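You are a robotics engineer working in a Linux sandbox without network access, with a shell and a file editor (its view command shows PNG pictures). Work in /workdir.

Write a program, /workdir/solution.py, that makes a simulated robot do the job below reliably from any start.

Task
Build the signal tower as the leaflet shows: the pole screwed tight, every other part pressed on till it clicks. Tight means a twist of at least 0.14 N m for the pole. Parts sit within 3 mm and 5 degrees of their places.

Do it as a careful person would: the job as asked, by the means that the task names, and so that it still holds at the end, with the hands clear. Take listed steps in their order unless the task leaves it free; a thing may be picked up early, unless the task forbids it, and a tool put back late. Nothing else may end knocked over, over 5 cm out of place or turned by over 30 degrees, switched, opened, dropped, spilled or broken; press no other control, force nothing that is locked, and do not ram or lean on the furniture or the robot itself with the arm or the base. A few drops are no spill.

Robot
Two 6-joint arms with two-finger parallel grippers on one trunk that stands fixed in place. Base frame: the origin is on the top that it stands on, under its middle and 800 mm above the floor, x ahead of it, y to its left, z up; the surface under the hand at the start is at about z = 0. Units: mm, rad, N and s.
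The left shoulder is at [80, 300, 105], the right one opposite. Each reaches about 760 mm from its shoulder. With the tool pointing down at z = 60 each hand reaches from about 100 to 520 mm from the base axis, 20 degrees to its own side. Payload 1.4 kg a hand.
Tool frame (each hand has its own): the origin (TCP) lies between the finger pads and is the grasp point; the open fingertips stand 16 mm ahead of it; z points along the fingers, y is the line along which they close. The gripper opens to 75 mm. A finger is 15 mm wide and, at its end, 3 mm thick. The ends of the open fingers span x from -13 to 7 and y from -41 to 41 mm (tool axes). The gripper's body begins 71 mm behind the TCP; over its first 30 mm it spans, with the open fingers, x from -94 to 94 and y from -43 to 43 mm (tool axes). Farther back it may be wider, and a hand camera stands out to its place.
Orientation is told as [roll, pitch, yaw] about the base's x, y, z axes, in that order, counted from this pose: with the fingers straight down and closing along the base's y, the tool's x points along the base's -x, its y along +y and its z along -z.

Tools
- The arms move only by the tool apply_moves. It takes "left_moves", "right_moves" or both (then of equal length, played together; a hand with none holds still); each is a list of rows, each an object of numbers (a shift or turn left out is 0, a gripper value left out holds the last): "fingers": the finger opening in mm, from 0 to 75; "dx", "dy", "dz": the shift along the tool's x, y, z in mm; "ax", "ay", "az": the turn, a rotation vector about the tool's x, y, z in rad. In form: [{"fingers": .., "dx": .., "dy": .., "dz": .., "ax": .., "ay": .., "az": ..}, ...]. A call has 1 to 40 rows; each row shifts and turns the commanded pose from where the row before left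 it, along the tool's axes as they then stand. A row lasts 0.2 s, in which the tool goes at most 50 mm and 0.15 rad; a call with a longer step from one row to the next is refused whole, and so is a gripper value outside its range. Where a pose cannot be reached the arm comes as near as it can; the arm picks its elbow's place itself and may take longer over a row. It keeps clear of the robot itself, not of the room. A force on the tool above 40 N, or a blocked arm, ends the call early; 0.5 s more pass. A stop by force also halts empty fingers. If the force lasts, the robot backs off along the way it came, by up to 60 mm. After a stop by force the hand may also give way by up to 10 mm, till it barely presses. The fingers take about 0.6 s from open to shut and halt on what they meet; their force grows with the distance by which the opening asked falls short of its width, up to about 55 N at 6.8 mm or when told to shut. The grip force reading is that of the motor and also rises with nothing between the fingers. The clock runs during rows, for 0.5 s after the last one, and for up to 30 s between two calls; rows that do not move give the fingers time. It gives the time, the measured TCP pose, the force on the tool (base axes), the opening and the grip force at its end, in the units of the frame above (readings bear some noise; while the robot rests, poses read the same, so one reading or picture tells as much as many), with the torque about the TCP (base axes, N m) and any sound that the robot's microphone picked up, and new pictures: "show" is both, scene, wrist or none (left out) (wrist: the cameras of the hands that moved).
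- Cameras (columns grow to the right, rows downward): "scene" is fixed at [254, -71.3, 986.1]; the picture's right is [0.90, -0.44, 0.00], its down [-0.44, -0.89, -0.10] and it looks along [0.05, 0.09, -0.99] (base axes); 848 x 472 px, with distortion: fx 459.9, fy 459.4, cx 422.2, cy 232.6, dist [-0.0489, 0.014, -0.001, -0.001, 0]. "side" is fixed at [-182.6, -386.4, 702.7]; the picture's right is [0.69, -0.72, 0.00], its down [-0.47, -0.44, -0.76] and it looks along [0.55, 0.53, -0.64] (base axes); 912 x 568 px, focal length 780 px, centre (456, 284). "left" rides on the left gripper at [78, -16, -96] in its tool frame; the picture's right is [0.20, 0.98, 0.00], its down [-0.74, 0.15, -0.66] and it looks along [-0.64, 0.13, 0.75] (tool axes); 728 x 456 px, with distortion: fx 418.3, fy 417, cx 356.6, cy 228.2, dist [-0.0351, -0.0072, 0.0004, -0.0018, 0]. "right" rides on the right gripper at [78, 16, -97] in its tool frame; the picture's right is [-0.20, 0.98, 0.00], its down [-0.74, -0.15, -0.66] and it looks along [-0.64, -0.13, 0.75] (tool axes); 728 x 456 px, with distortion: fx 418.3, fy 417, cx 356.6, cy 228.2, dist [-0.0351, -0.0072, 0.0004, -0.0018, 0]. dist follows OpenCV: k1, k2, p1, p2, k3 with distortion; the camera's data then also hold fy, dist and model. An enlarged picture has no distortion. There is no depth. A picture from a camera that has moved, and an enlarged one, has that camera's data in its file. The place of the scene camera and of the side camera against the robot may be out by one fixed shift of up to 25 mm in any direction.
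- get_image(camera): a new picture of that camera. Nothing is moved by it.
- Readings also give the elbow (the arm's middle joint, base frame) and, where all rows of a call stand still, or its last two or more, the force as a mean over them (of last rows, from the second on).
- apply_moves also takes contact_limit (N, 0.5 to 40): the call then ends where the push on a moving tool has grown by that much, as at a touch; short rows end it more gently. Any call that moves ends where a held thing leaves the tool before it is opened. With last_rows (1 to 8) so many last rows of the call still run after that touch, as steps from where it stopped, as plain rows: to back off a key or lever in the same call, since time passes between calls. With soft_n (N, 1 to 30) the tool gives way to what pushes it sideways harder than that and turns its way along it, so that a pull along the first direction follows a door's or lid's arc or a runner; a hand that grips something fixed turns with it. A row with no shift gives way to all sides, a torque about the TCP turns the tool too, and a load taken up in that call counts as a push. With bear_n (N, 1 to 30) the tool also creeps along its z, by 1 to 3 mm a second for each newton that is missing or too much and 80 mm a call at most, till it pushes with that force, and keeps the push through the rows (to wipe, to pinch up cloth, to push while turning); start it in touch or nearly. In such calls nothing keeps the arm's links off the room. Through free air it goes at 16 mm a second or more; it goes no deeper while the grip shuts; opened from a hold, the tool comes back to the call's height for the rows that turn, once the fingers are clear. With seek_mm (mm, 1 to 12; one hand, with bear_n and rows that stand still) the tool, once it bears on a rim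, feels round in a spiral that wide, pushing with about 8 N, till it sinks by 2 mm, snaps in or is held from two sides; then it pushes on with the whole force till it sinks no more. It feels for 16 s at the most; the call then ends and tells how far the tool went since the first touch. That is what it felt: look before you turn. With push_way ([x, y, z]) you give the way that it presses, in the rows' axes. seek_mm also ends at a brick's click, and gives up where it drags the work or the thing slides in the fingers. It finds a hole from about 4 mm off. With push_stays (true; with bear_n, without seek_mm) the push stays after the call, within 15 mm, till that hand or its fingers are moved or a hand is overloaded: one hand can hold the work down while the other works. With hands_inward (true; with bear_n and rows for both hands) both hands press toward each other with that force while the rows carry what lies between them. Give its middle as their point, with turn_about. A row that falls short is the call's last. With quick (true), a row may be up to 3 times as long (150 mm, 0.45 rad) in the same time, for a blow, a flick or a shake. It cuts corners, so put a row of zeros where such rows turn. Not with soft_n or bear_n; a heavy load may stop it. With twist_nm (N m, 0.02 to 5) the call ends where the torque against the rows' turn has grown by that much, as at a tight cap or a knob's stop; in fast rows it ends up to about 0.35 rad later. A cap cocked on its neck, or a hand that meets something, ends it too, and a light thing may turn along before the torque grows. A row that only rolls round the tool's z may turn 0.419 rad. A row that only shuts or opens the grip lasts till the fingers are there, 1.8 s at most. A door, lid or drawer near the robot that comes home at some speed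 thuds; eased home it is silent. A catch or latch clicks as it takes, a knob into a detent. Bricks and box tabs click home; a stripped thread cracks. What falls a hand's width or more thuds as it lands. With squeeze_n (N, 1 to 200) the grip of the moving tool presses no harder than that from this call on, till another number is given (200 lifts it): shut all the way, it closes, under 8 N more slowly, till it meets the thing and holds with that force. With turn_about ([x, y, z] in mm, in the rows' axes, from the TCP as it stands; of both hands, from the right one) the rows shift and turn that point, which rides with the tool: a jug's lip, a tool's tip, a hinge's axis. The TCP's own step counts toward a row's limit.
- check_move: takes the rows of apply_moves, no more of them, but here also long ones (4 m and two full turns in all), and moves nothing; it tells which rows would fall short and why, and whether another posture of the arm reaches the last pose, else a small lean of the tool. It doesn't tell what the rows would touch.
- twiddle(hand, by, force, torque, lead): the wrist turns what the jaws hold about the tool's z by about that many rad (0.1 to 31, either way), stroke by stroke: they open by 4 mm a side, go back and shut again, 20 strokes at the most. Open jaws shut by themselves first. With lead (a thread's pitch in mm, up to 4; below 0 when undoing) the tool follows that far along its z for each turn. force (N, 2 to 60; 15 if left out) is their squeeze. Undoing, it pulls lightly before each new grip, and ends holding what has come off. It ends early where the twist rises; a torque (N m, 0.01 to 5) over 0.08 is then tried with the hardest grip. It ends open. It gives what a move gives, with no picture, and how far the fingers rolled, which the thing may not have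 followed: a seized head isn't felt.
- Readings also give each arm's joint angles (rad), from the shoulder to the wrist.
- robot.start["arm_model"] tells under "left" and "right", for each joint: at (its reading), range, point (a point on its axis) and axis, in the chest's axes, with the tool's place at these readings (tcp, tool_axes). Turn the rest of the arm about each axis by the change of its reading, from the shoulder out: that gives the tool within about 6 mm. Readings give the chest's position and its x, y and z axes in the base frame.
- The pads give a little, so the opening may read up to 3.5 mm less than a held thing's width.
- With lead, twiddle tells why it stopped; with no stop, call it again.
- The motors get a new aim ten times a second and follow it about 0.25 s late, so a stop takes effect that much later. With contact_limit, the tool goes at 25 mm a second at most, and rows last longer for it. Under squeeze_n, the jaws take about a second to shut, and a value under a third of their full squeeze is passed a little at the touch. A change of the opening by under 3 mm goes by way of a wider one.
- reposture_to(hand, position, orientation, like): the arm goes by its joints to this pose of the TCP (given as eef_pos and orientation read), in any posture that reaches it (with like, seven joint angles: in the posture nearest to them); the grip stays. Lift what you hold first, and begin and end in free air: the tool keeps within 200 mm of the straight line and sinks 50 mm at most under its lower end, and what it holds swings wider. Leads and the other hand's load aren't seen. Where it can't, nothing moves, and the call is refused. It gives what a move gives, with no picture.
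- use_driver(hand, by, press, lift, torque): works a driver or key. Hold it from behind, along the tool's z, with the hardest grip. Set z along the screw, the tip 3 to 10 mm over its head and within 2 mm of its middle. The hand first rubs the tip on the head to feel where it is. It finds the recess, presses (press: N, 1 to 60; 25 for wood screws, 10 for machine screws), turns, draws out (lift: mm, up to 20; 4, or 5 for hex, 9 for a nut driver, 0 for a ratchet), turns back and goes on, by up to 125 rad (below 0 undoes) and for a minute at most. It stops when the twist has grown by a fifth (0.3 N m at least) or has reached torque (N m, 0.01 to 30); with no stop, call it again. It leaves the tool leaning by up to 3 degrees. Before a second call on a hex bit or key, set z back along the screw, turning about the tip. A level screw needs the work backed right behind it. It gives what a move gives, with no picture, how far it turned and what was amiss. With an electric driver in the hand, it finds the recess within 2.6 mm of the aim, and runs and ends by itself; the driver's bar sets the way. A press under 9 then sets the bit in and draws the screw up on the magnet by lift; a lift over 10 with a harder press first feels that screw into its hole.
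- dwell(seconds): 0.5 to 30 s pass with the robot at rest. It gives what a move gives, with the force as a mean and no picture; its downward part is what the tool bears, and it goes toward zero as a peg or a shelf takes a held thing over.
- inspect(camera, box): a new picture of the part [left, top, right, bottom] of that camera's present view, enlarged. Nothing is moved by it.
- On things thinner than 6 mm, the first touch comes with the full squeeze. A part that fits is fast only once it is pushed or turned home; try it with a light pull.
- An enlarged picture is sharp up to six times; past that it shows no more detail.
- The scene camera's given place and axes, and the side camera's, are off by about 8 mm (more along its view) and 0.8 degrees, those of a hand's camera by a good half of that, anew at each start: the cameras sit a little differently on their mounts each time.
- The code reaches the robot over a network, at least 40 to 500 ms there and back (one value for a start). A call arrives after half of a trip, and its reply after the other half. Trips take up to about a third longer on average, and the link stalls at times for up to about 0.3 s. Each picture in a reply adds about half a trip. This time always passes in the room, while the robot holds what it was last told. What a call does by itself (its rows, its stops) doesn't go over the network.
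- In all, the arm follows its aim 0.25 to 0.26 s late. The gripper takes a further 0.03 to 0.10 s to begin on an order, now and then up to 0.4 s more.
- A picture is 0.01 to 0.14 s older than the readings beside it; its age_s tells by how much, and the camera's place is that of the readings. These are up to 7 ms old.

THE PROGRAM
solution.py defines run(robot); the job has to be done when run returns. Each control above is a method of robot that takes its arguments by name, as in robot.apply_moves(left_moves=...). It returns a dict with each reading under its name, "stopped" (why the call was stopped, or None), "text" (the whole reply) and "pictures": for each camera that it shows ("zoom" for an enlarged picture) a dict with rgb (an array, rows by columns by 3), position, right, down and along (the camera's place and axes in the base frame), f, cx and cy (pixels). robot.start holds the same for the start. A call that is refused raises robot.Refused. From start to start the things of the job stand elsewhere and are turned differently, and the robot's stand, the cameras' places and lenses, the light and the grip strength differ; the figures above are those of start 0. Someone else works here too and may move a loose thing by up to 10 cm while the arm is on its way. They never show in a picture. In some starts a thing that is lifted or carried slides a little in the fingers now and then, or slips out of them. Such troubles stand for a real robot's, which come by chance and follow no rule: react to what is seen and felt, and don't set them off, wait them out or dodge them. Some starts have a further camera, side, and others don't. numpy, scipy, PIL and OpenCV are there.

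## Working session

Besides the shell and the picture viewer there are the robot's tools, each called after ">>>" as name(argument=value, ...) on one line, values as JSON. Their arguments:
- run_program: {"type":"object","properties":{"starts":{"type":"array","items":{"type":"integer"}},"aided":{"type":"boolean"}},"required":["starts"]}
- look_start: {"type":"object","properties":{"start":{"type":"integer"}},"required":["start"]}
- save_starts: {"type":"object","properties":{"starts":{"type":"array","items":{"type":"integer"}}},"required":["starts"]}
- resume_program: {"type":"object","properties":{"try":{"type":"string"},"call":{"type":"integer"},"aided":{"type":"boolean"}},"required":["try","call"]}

Start 0 reads:
time_s: 0.0
left_eef_pos: [396.3, 295.7, 127.9]
left_orientation: [-0.005, 0.009, 0.001]
left_wrist_force: [0.3, 0.5, 0.6]
left_moment: [-0.03, -0.04, 0.03]
left_opening: 75.2
left_gripper_force: 0.1
left_joint angles: [0.009, 0.435, 0.0, 1.285, 1.431, 1.566, 0.01]
left_elbow: [192.6, 299.3, 344.3]
right_eef_pos: [397.4, -295.8, 124.4]
right_orientation: [0.007, 0.014, -0.004]
right_wrist_force: [-0.8, -0.2, 0.2]
right_moment: [0.03, -0.02, 0.0]
right_opening: 74.9
right_gripper_force: 0.0
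right_joint angles: [0.007, 0.445, 0.0, 1.283, 1.428, 1.564, 0.01]
right_elbow: [191.9, -297.8, 343.4]
chest position: [-0.0, -0.0, 105.2]
chest axes: [[1.0, 0.0, 0.0], [0.0, 1.0, 0.0], [0.0, 0.0, 1.0]]
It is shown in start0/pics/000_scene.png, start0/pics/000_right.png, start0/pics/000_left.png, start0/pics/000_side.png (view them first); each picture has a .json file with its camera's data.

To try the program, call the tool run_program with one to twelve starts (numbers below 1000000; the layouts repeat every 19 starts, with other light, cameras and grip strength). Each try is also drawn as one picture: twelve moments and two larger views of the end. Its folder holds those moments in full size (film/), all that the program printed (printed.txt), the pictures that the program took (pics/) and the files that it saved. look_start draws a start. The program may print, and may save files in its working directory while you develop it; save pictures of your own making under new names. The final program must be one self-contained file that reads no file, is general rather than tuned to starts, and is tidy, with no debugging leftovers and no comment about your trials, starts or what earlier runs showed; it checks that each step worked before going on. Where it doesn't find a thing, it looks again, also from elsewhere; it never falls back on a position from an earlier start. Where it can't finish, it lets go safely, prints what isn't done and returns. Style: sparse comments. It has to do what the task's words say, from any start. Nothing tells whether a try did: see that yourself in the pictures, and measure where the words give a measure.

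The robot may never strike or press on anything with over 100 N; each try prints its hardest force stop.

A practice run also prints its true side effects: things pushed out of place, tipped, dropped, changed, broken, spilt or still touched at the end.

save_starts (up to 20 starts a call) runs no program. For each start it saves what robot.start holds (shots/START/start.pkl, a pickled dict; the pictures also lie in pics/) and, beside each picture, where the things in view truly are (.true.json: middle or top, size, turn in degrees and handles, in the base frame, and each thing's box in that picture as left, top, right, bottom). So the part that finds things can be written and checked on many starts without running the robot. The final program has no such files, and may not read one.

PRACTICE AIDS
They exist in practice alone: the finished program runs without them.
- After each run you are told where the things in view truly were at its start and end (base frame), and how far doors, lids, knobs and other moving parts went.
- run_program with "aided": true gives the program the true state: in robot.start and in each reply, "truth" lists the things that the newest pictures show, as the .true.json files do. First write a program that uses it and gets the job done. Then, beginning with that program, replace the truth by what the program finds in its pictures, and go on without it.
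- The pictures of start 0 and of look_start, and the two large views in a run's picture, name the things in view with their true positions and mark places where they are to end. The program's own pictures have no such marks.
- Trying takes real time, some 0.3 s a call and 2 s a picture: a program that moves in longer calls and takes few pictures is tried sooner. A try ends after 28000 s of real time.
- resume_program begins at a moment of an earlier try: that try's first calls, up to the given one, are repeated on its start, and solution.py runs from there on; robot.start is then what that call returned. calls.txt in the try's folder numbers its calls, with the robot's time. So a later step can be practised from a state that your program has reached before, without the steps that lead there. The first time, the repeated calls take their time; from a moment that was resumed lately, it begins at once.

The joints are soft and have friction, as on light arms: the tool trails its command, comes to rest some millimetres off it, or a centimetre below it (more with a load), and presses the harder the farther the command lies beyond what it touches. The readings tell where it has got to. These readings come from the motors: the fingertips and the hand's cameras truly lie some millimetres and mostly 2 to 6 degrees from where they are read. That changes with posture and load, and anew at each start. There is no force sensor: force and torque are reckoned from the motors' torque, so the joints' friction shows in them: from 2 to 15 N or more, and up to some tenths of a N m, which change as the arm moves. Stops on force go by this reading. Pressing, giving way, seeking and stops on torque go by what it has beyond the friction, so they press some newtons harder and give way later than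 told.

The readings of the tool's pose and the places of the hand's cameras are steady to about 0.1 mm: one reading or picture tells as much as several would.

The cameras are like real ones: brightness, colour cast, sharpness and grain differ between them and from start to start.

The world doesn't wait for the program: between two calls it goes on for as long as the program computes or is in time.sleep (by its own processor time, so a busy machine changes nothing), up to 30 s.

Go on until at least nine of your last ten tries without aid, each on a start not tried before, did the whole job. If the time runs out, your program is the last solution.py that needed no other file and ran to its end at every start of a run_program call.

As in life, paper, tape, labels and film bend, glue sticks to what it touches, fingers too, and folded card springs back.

```bash
cd /workdir; ls -laR . | head -50; cat start0/pics/*.json; nproc; python3 -c "import cv2,scipy,numpy,sys;print(cv2.__version__,scipy.__version__,numpy.__version__,sys.version)"
```

```text
.:
total 16
drwxr-xr-x  4 agent agent 4096 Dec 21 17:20 .
drwxr-xr-x 22 root  root  4096 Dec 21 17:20 ..
drwxr-xr-x  2 agent agent 4096 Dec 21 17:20 pics
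drwxr-xr-x  3 agent agent 4096 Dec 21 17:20 start0

./pics:
total 8
drwxr-xr-x 2 agent agent 4096 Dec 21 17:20 .
drwxr-xr-x 4 agent agent 4096 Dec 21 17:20 ..

./start0:
total 12
drwxr-xr-x 3 agent agent 4096 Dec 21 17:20 .
drwxr-xr-x 4 agent agent 4096 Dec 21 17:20 ..
drwxr-xr-x 2 agent agent 4096 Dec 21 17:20 pics

./start0/pics:
total 2064
drwxr-xr-x 2 agent agent   4096 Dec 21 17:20 .
drwxr-xr-x 3 agent agent   4096 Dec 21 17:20 ..
-rw-r--r-- 1 agent agent    274 Jan  1  1970 000_left.json
-rw-r--r-- 1 agent agent 404811 Jan  1  1970 000_left.png
-rw-r--r-- 1 agent agent    277 Jan  1  1970 000_right.json
-rw-r--r-- 1 agent agent 400699 Jan  1  1970 000_right.png
-rw-r--r-- 1 agent agent    272 Jan  1  1970 000_scene.json
-rw-r--r-- 1 agent agent 552386 Jan  1  1970 000_scene.png
-rw-r--r-- 1 agent agent    196 Jan  1  1970 000_side.json
-rw-r--r-- 1 agent agent 727344 Jan  1  1970 000_side.png
{"position": [318.9, 281.8, 224.2], "right": [-0.2045, 0.9788, -0.0027], "down": [0.7432, 0.157, 0.6505], "along": [0.6371, 0.131, -0.7596], "f": 418.3, "cx": 356.6, "cy": 228.2, "fy": 417.0, "dist": [-0.0351, -0.0072, 0.0004, -0.0018, 0], "model": "radial", "age_s": 0.037}{"position": [320.8, -280.2, 222.0], "right": [0.2064, 0.9785, 0.0046], "down": [0.7472, -0.1606, 0.6448], "along": [0.6317, -0.1296, -0.7643], "f": 418.3, "cx": 356.6, "cy": 228.2, "fy": 417.0, "dist": [-0.0351, -0.0072, 0.0004, -0.0018, 0], "model": "radial", "age_s": 0.044}{"position": [254.0, -71.3, 986.1], "right": [0.8957, -0.4446, 0.0], "down": [-0.4422, -0.8909, -0.1038], "along": [0.0461, 0.0929, -0.9946], "f": 459.9, "cx": 422.2, "cy": 232.6, "fy": 459.4, "dist": [-0.0489, 0.014, -0.001, -0.001, 0], "model": "radial", "age_s": 0.053}{"position": [-182.6, -386.4, 702.7], "right": [0.6891, -0.7246, 0.0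], "down": [-0.4671, -0.4442, -0.7645], "along": [0.554, 0.5268, -0.6446], "f": 780.3, "cx": 456.0, "cy": 284.0, "age_s": 0.038}2
4.12.0 1.16.1 2.3.5 3.13.15 (main, Aug  5 2026, 12:25:43) [GCC 15.3.0]
```

View /workdir/start0/pics/000_scene.png

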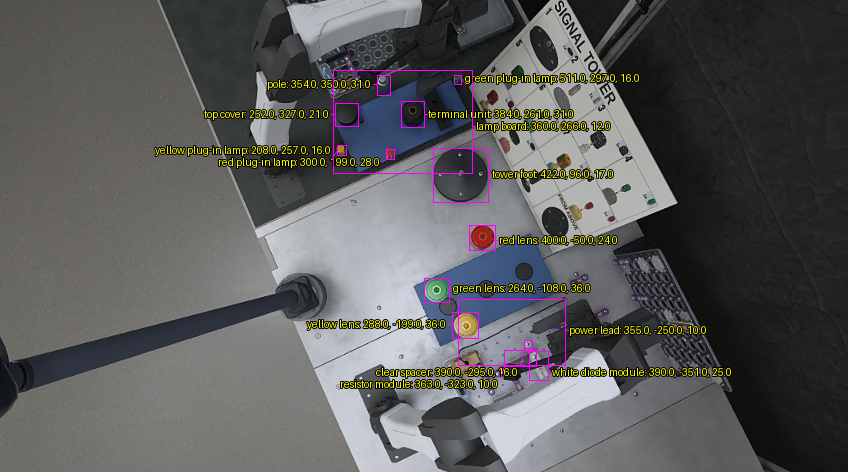

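View /workdir/start0/pics/000_side.png

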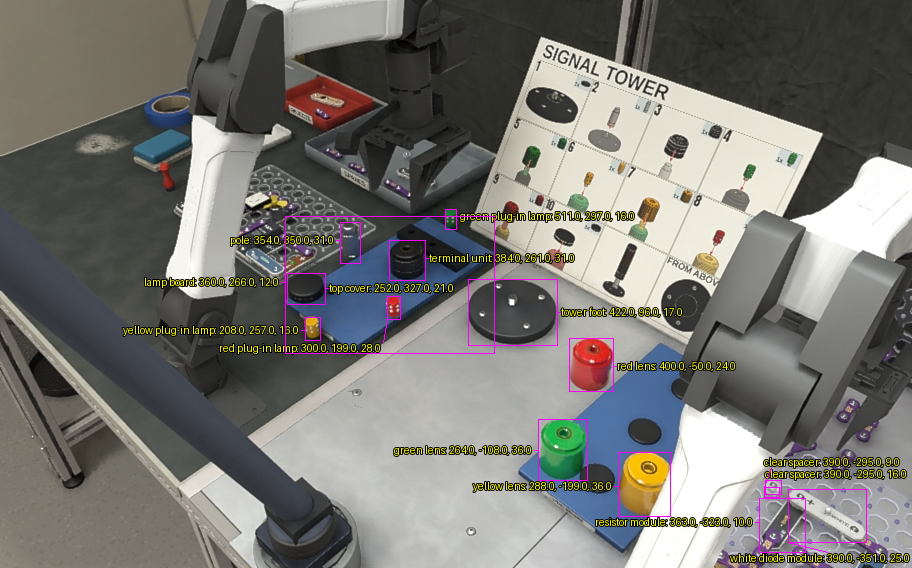

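View /workdir/start0/pics/000_left.png

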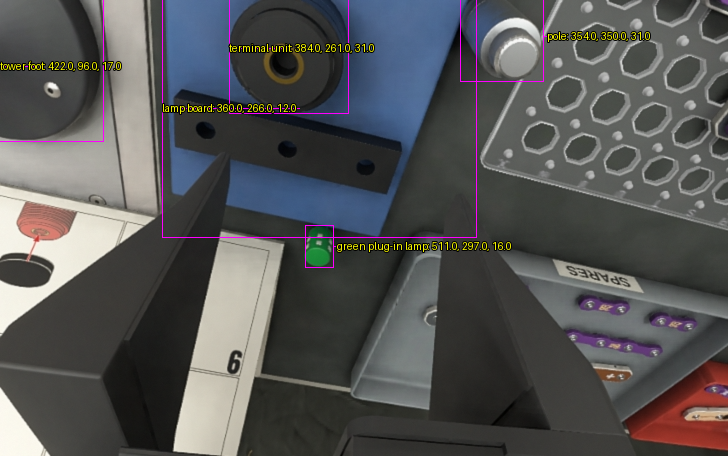

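View /workdir/start0/pics/000_right.png

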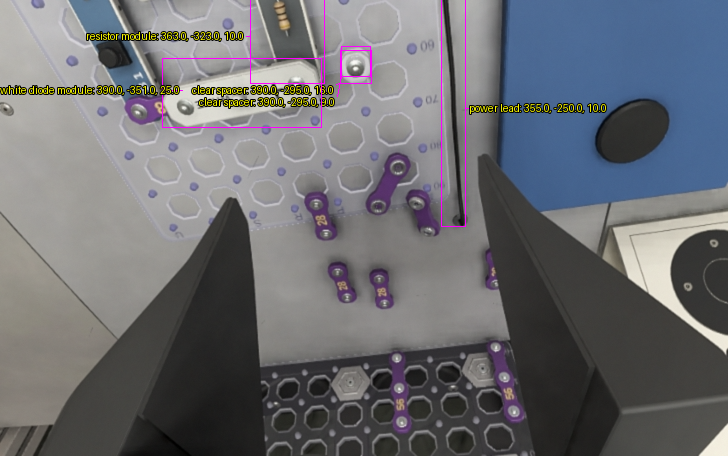

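>>> save_starts(starts=[0,1,2,3,4,5,6,7,8,9,10,11,12,13,14,15,16,17,18])

```text
shots/0: start.pkl, pics/000_scene.true.json, pics/000_right.true.json, pics/000_left.true.json, pics/000_side.true.json
shots/1: start.pkl, pics/000_scene.true.json, pics/000_right.true.json, pics/000_left.true.json, pics/000_side.true.json
shots/2: start.pkl, pics/000_scene.true.json, pics/000_right.true.json, pics/000_left.true.json, pics/000_side.true.json
shots/3: start.pkl, pics/000_scene.true.json, pics/000_right.true.json, pics/000_left.true.json, pics/000_side.true.json
shots/4: start.pkl, pics/000_scene.true.json, pics/000_right.true.json, pics/000_left.true.json, pics/000_side.true.json
shots/5: start.pkl, pics/000_scene.true.json, pics/000_right.true.json, pics/000_left.true.json, pics/000_side.true.json
shots/6: start.pkl, pics/000_scene.true.json, pics/000_right.true.json, pics/000_left.true.json, pics/000_side.true.json
shots/7: start.pkl, pics/000_scene.true.json, pics/000_right.true.json, pics/000_left.true.json, pics/000_side.true.json
shots/8: start.pkl, pics/000_scene.true.json, pics/000_right.true.json, pics/000_left.true.json, pics/000_side.true.json
shots/9: start.pkl, pics/000_scene.true.json, pics/000_right.true.json, pics/000_left.true.json, pics/000_side.true.json
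shots/10: start.pkl, pics/000_scene.true.json, pics/000_right.true.json, pics/000_left.true.json, pics/000_side.true.json
shots/11: start.pkl, pics/000_scene.true.json, pics/000_right.true.json, pics/000_left.true.json, pics/000_side.true.json
shots/12: start.pkl, pics/000_scene.true.json, pics/000_right.true.json, pics/000_left.true.json, pics/000_side.true.json
shots/13: start.pkl, pics/000_scene.true.json, pics/000_right.true.json, pics/000_left.true.json, pics/000_side.true.json
shots/14: start.pkl, pics/000_scene.true.json, pics/000_right.true.json, pics/000_left.true.json, pics/000_side.true.json
shots/15: start.pkl, pics/000_scene.true.json, pics/000_right.true.json, pics/000_left.true.json, pics/000_side.true.json
shots/16: start.pkl, pics/000_scene.true.json, pics/000_right.true.json, pics/000_left.true.json, pics/000_side.true.json
shots/17: start.pkl, pics/000_scene.true.json, pics/000_right.true.json, pics/000_left.true.json, pics/000_side.true.json
shots/18: start.pkl, pics/000_scene.true.json, pics/000_right.true.json, pics/000_left.true.json, pics/000_side.true.json
```

```bash
cd /workdir; ls -la shots/0 shots/0/pics; cat shots/0/pics/000_scene.true.json; echo; python3 -c "
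import pickle
d=pickle.load(open('shots/0/start.pkl','rb'))
for k,v in d.items():
    if k=='pictures':
        for c,p in v.items(): print(c,{a:(b if a!='rgb' else b.shape) for a,b in p.items()})
    else: print(k,repr(v))
"
```

```text
shots/0:
total 4656
drwxr-xr-x  3 agent agent    4096 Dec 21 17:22 .
drwxr-xr-x 21 agent agent    4096 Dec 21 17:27 ..
drwxr-xr-x  2 agent agent    4096 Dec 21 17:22 pics
-rw-r--r--  1 agent agent 4751978 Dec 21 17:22 start.pkl

shots/0/pics:
total 2088
drwxr-xr-x 2 agent agent   4096 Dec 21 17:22 .
drwxr-xr-x 3 agent agent   4096 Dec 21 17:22 ..
-rw-r--r-- 1 agent agent    274 Jan  1  1970 000_left.json
-rw-r--r-- 1 agent agent 413394 Jan  1  1970 000_left.png
-rw-r--r-- 1 agent agent   2431 Jan  1  1970 000_left.true.json
-rw-r--r-- 1 agent agent    277 Jan  1  1970 000_right.json
-rw-r--r-- 1 agent agent 412151 Jan  1  1970 000_right.png
-rw-r--r-- 1 agent agent   2427 Jan  1  1970 000_right.true.json
-rw-r--r-- 1 agent agent    272 Jan  1  1970 000_scene.json
-rw-r--r-- 1 agent agent 543807 Jan  1  1970 000_scene.png
-rw-r--r-- 1 agent agent   2718 Jan  1  1970 000_scene.true.json
-rw-r--r-- 1 agent agent    196 Jan  1  1970 000_side.json
-rw-r--r-- 1 agent agent 722367 Jan  1  1970 000_side.png
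-rw-r--r-- 1 agent agent   2723 Jan  1  1970 000_side.true.json
{"time_s": 0.0, "things": [{"name": "tower foot", "centre": [422.0, 96.0, 17.0], "size": [120.0, 120.0, 34.0], "yaw": 156.0, "tilt": 0, "foot_top_z": [0.0, 34.0], "box": [433, 148, 488, 202]}, {"name": "pole", "centre": [354.0, 350.0, 31.0], "size": [25.0, 25.0, 62.0], "yaw": 30.0, "tilt": 0, "foot_top_z": [0.0, 62.0], "box": [377, 75, 390, 95]}, {"name": "terminal unit", "centre": [384.0, 261.0, 31.0], "size": [50.0, 50.0, 38.0], "yaw": 152.0, "tilt": 0, "foot_top_z": [12.0, 50.0], "box": [401, 101, 424, 127]}, {"name": "green plug-in lamp", "centre": [511.0, 297.0, 16.0], "size": [17.0, 17.0, 31.0], "yaw": -23.0, "tilt": 0, "foot_top_z": [0.0, 31.0], "box": [454, 75, 461, 84]}, {"name": "green lens", "centre": [264.0, -108.0, 36.0], "size": [50.0, 49.0, 48.0], "yaw": -26.0, "tilt": 0, "foot_top_z": [12.0, 60.0], "box": [424, 278, 449, 302]}, {"name": "yellow plug-in lamp", "centre": [208.0, 257.0, 16.0], "size": [17.0, 17.0, 31.0], "yaw": 136.0, "tilt": 0, "foot_top_z": [0.0, 31.0], "box": [337, 145, 346, 155]}, {"name": "yellow lens", "centre": [288.0, -199.0, 36.0], "size": [50.0, 49.0, 48.0], "yaw": 37.0, "tilt": 0, "foot_top_z": [12.0, 60.0], "box": [452, 312, 478, 338]}, {"name": "red plug-in lamp", "centre": [300.0, 199.0, 28.0], "size": [17.0, 17.0, 31.0], "yaw": -123.0, "tilt": 0, "foot_top_z": [12.0, 43.0], "box": [386, 149, 394, 159]}, {"name": "red lens", "centre": [400.0, -50.0, 24.0], "size": [50.0, 49.0, 48.0], "yaw": 45.0, "tilt": 0, "foot_top_z": [0.0, 48.0], "box": [469, 225, 495, 250]}, {"name": "top cover", "centre": [252.0, 327.0, 21.0], "size": [50.0, 50.0, 17.0], "yaw": -19.0, "tilt": 0, "foot_top_z": [12.0, 29.0], "box": [335, 103, 358, 126]}, {"name": "clear spacer", "centre": [390.0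, -295.0, 16.0], "size": [14.0, 14.0, 10.0], "yaw": -90.0, "tilt": 0, "foot_top_z": [11.0, 21.0], "box": [524, 340, 532, 348]}, {"name": "clear spacer", "centre": [390.0, -295.0, 9.0], "size": [14.0, 14.0, 10.0], "yaw": -90.0, "tilt": 0, "foot_top_z": [4.0, 14.0]}, {"name": "white diode module", "centre": [390.0, -351.0, 25.0], "size": [77.0, 21.0, 14.0], "yaw": -90.0, "tilt": 0, "foot_top_z": [18.0, 32.0], "box": [529, 351, 548, 380]}, {"name": "resistor module", "centre": [363.0, -323.0, 10.0], "size": [77.0, 21.0, 12.0], "yaw": 0.0, "tilt": 0, "foot_top_z": [4.0, 16.0], "box": [504, 350, 536, 366]}, {"name": "lamp board", "centre": [360.0, 266.0, 12.0], "size": [140.0, 280.0, 24.0], "yaw": -90.0, "tilt": 0, "foot_top_z": [0.0, 24.0], "box": [333, 70, 472, 173]}, {"name": "power lead", "centre": [355.0, -250.0, 10.0], "corners": [[508.0, -247.0, 3.0], [508.0, -247.0, 3.0], [249.0, -252.0, 12.0], [256.0, -270.0, 60.0]], "top_z": 62.0, "box": [458, 299, 565, 365]}]}
stopped None
text 'time_s: 0.0\nleft_eef_pos: [396.3, 295.7, 127.9]\nleft_orientation: [-0.005, 0.009, 0.001]\nleft_wrist_force: [0.3, 0.5, 0.6]\nleft_moment: [-0.03, -0.04, 0.03]\nleft_opening: 75.2\nleft_gripper_force: 0.1\nleft_joint angles: [0.009, 0.435, 0.0, 1.285, 1.431, 1.566, 0.01]\nleft_elbow: [192.6, 299.3, 344.3]\nright_eef_pos: [397.4, -295.8, 124.4]\nright_orientation: [0.007, 0.014, -0.004]\nright_wrist_force: [-0.8, -0.2, 0.2]\nright_moment: [0.03, -0.02, 0.0]\nright_opening: 74.9\nright_gripper_force: 0.0\nright_joint angles: [0.007, 0.445, 0.0, 1.283, 1.428, 1.564, 0.01]\nright_elbow: [191.9, -297.8, 343.4]\nchest position: [-0.0, -0.0, 105.2]\nchest axes: [[1.0, 0.0, 0.0], [0.0, 1.0, 0.0], [0.0, 0.0, 1.0]]'
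time_s 0.0
left_eef_pos [396.3, 295.7, 127.9]
left_orientation [-0.005, 0.009, 0.001]
left_wrist_force [0.3, 0.5, 0.6]
left_moment [-0.03, -0.04, 0.03]
left_opening 75.2
left_gripper_force 0.1
left_joint angles [0.009, 0.435, 0.0, 1.285, 1.431, 1.566, 0.01]
left_elbow [192.6, 299.3, 344.3]
right_eef_pos [397.4, -295.8, 124.4]
right_orientation [0.007, 0.014, -0.004]
right_wrist_force [-0.8, -0.2, 0.2]
right_moment [0.03, -0.02, 0.0]
right_opening 74.9
right_gripper_force 0.0
right_joint angles [0.007, 0.445, 0.0, 1.283, 1.428, 1.564, 0.01]
right_elbow [191.9, -297.8, 343.4]
chest position [-0.0, -0.0, 105.2]
chest axes [[1.0, 0.0, 0.0], [0.0, 1.0, 0.0], [0.0, 0.0, 1.0]]
scene {'position': array([254. , -71.3, 986.1]), 'right': array([ 0.8957, -0.4446,  0.    ]), 'down': array([-0.4422, -0.8909, -0.1038]), 'along': array([ 0.0461,  0.0929, -0.9946]), 'f': 459.9, 'cx': 422.2, 'cy': 232.6, 'fy': 459.4, 'dist': array([-0.0489,  0.014 , -0.001 , -0.001 ,  0.    ]), 'model': 'radial', 'age_s': 0.053, 'rgb': (472, 848, 3)}
right {'position': array([ 320.8, -280.2,  222. ]), 'right': array([0.2064, 0.9785, 0.0046]), 'down': array([ 0.7472, -0.1606,  0.6448]), 'along': array([ 0.6317, -0.1296, -0.7643]), 'f': 418.3, 'cx': 356.6, 'cy': 228.2, 'fy': 417.0, 'dist': array([-0.0351, -0.0072,  0.0004, -0.0018,  0.    ]), 'model': 'radial', 'age_s': 0.044, 'rgb': (456, 728, 3)}
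left {'position': array([318.9, 281.8, 224.2]), 'right': array([-0.2045,  0.9788, -0.0027]), 'down': array([0.7432, 0.157 , 0.6505]), 'along': array([ 0.6371,  0.131 , -0.7596]), 'f': 418.3, 'cx': 356.6, 'cy': 228.2, 'fy': 417.0, 'dist': array([-0.0351, -0.0072,  0.0004, -0.0018,  0.    ]), 'model': 'radial', 'age_s': 0.037, 'rgb': (456, 728, 3)}
side {'position': array([-182.6, -386.4,  702.7]), 'right': array([ 0.6891, -0.7246,  0.    ]), 'down': array([-0.4671, -0.4442, -0.7645]), 'along': array([ 0.554 ,  0.5268, -0.6446]), 'f': 780.3, 'cx': 456.0, 'cy': 284.0, 'age_s': 0.038, 'rgb': (568, 912, 3)}
arm_model {'left': {'at': [0.00855, 0.43406, 0.0, 1.28439, 1.43082, 1.56539, 0.00995], 'range': [[-2.58309, 3.01942], [-1.53589, 2.05949], [0.0, 0.0], [0.03491, 3.05433], [-1.53589, 1.53589], [0.03491, 3.10669], [-2.05949, 2.05949]], 'point': [[60.0, 300.0, -40.9], [80.0, 299.8, 0.0], [80.0, 299.8, 0.0], [191.0, 298.8, 239.5], [442.2, 296.7, 262.8], [481.1, 296.4, 188.5], [441.3, 296.5, 153.5]], 'axis': [[0.0, 0.0, -1.0], [0.0086, 1.0, 0.0], [0.0, 0.0, 0.0], [0.0086, 1.0, 0.0], [0.0086, 1.0, 0.0], [0.9999, -0.0086, -0.0078], [0.0079, 0.0054, 1.0]], 'slides': [False, False, False, False, False, False, False], 'tcp': [396.3, 295.8, 22.9], 'tool_axes': [[-1.0, -0.0013, 0.0079], [-0.0014, 1.0, -0.0054], [-0.0079, -0.0054, -1.0]]}, 'right': {'at': [0.00716, 0.44506, 0.0, 1.28317, 1.42803, 1.56382, 0.011], 'range': [[-2.58309, 3.01942], [-1.53589, 2.05949], [0.0, 0.0], [0.03491, 3.05433], [-1.53589, 1.53589], [0.03491, 3.10669], [-2.05949, 2.05949]], 'point': [[60.0, -300.0, -40.9], [80.0, -299.8, 0.0], [80.0, -299.8, 0.0], [193.7, -299.0, 238.3], [445.0, -297.2, 259.1], [483.4, -297.0, 184.6], [443.4, -297.0, 149.9]], 'axis': [[0.0, 0.0, 1.0], [-0.0072, 1.0, 0.0], [0.0, 0.0, 0.0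], [-0.0072, 1.0, 0.0], [-0.0072, 1.0, 0.0], [-0.9999, -0.0072, 0.0147], [-0.0147, 0.0068, -0.9999]], 'slides': [False, False, False, False, False, False, False], 'tcp': [397.5, -295.9, 19.5], 'tool_axes': [[-0.9999, 0.0038, 0.0148], [0.0039, 1.0, 0.0068], [-0.0147, 0.0068, -0.9999]]}}
```

```bash
cd /workdir; mkdir -p v; cat > tools.py <<'E'
import pickle, json, numpy as np, cv2
def load(s): return pickle.load(open(f'/workdir/shots/{s}/start.pkl','rb'))
def truth(s):
    out={}
    import glob
    for f in glob.glob(f'/workdir/shots/{s}/pics/*.true.json'):
        for t in json.load(open(f))['things']: out.setdefault(t['name'],t)
    return out
def sheet(ims,cols,name,scale=1):
    h=max(i.shape[0] for i in ims); w=max(i.shape[1] for i in ims)
    rows=(len(ims)+cols-1)//cols
    S=np.zeros((rows*h,cols*w,3),np.uint8)
    for k,i in enumerate(ims):
        S[k//cols*h:k//cols*h+i.shape[0],k%cols*w:k%cols*w+i.shape[1]]=i
    if scale!=1: S=cv2.resize(S,None,fx=scale,fy=scale,interpolation=cv2.INTER_AREA if scale<1 else cv2.INTER_CUBIC)
    cv2.imwrite(name,S[...,::-1])
E
python3 -c "
from tools import *
for s in range(19):
    d=load(s); T=truth(s)
    print('---',s,[c for c in ('scene','side','left','right') if c in d], d['scene']['position'], d['scene']['rgb'].shape, round(d['scene']['f']), d['left']['rgb'].shape, round(d['left']['f']), d['left_eef_pos'], d['chest position'])
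    for n,t in T.items():
        if any(w in n for w in ('foot','pole','terminal','lamp','lens','cover','board')): print('   ',n,t['centre'],t.get('size'),t.get('yaw'),t.get('tilt'),t.get('foot_top_z'))
" | head -150
python3 -c "
from tools import *
for g in range(0,19,6):
    sheet([load(s)['scene']['rgb'] for s in range(g,min(g+6,19))],2,f'v/scene{g}.png')
"
```

```text
Traceback (most recent call last):
  File "<string>", line 5, in <module>
    print('---',s,[c for c in ('scene','side','left','right') if c in d], d['scene']['position'], d['scene']['rgb'].shape, round(d['scene']['f']), d['left']['rgb'].shape, round(d['left']['f']), d['left_eef_pos'], d['chest position'])
                                                                          ~^^^^^^^^^
KeyError: 'scene'
Traceback (most recent call last):
  File "<string>", line 4, in <module>
    sheet([load(s)['scene']['rgb'] for s in range(g,min(g+6,19))],2,f'v/scene{g}.png')
           ~~~~~~~^^^^^^^^^
KeyError: 'scene'
```

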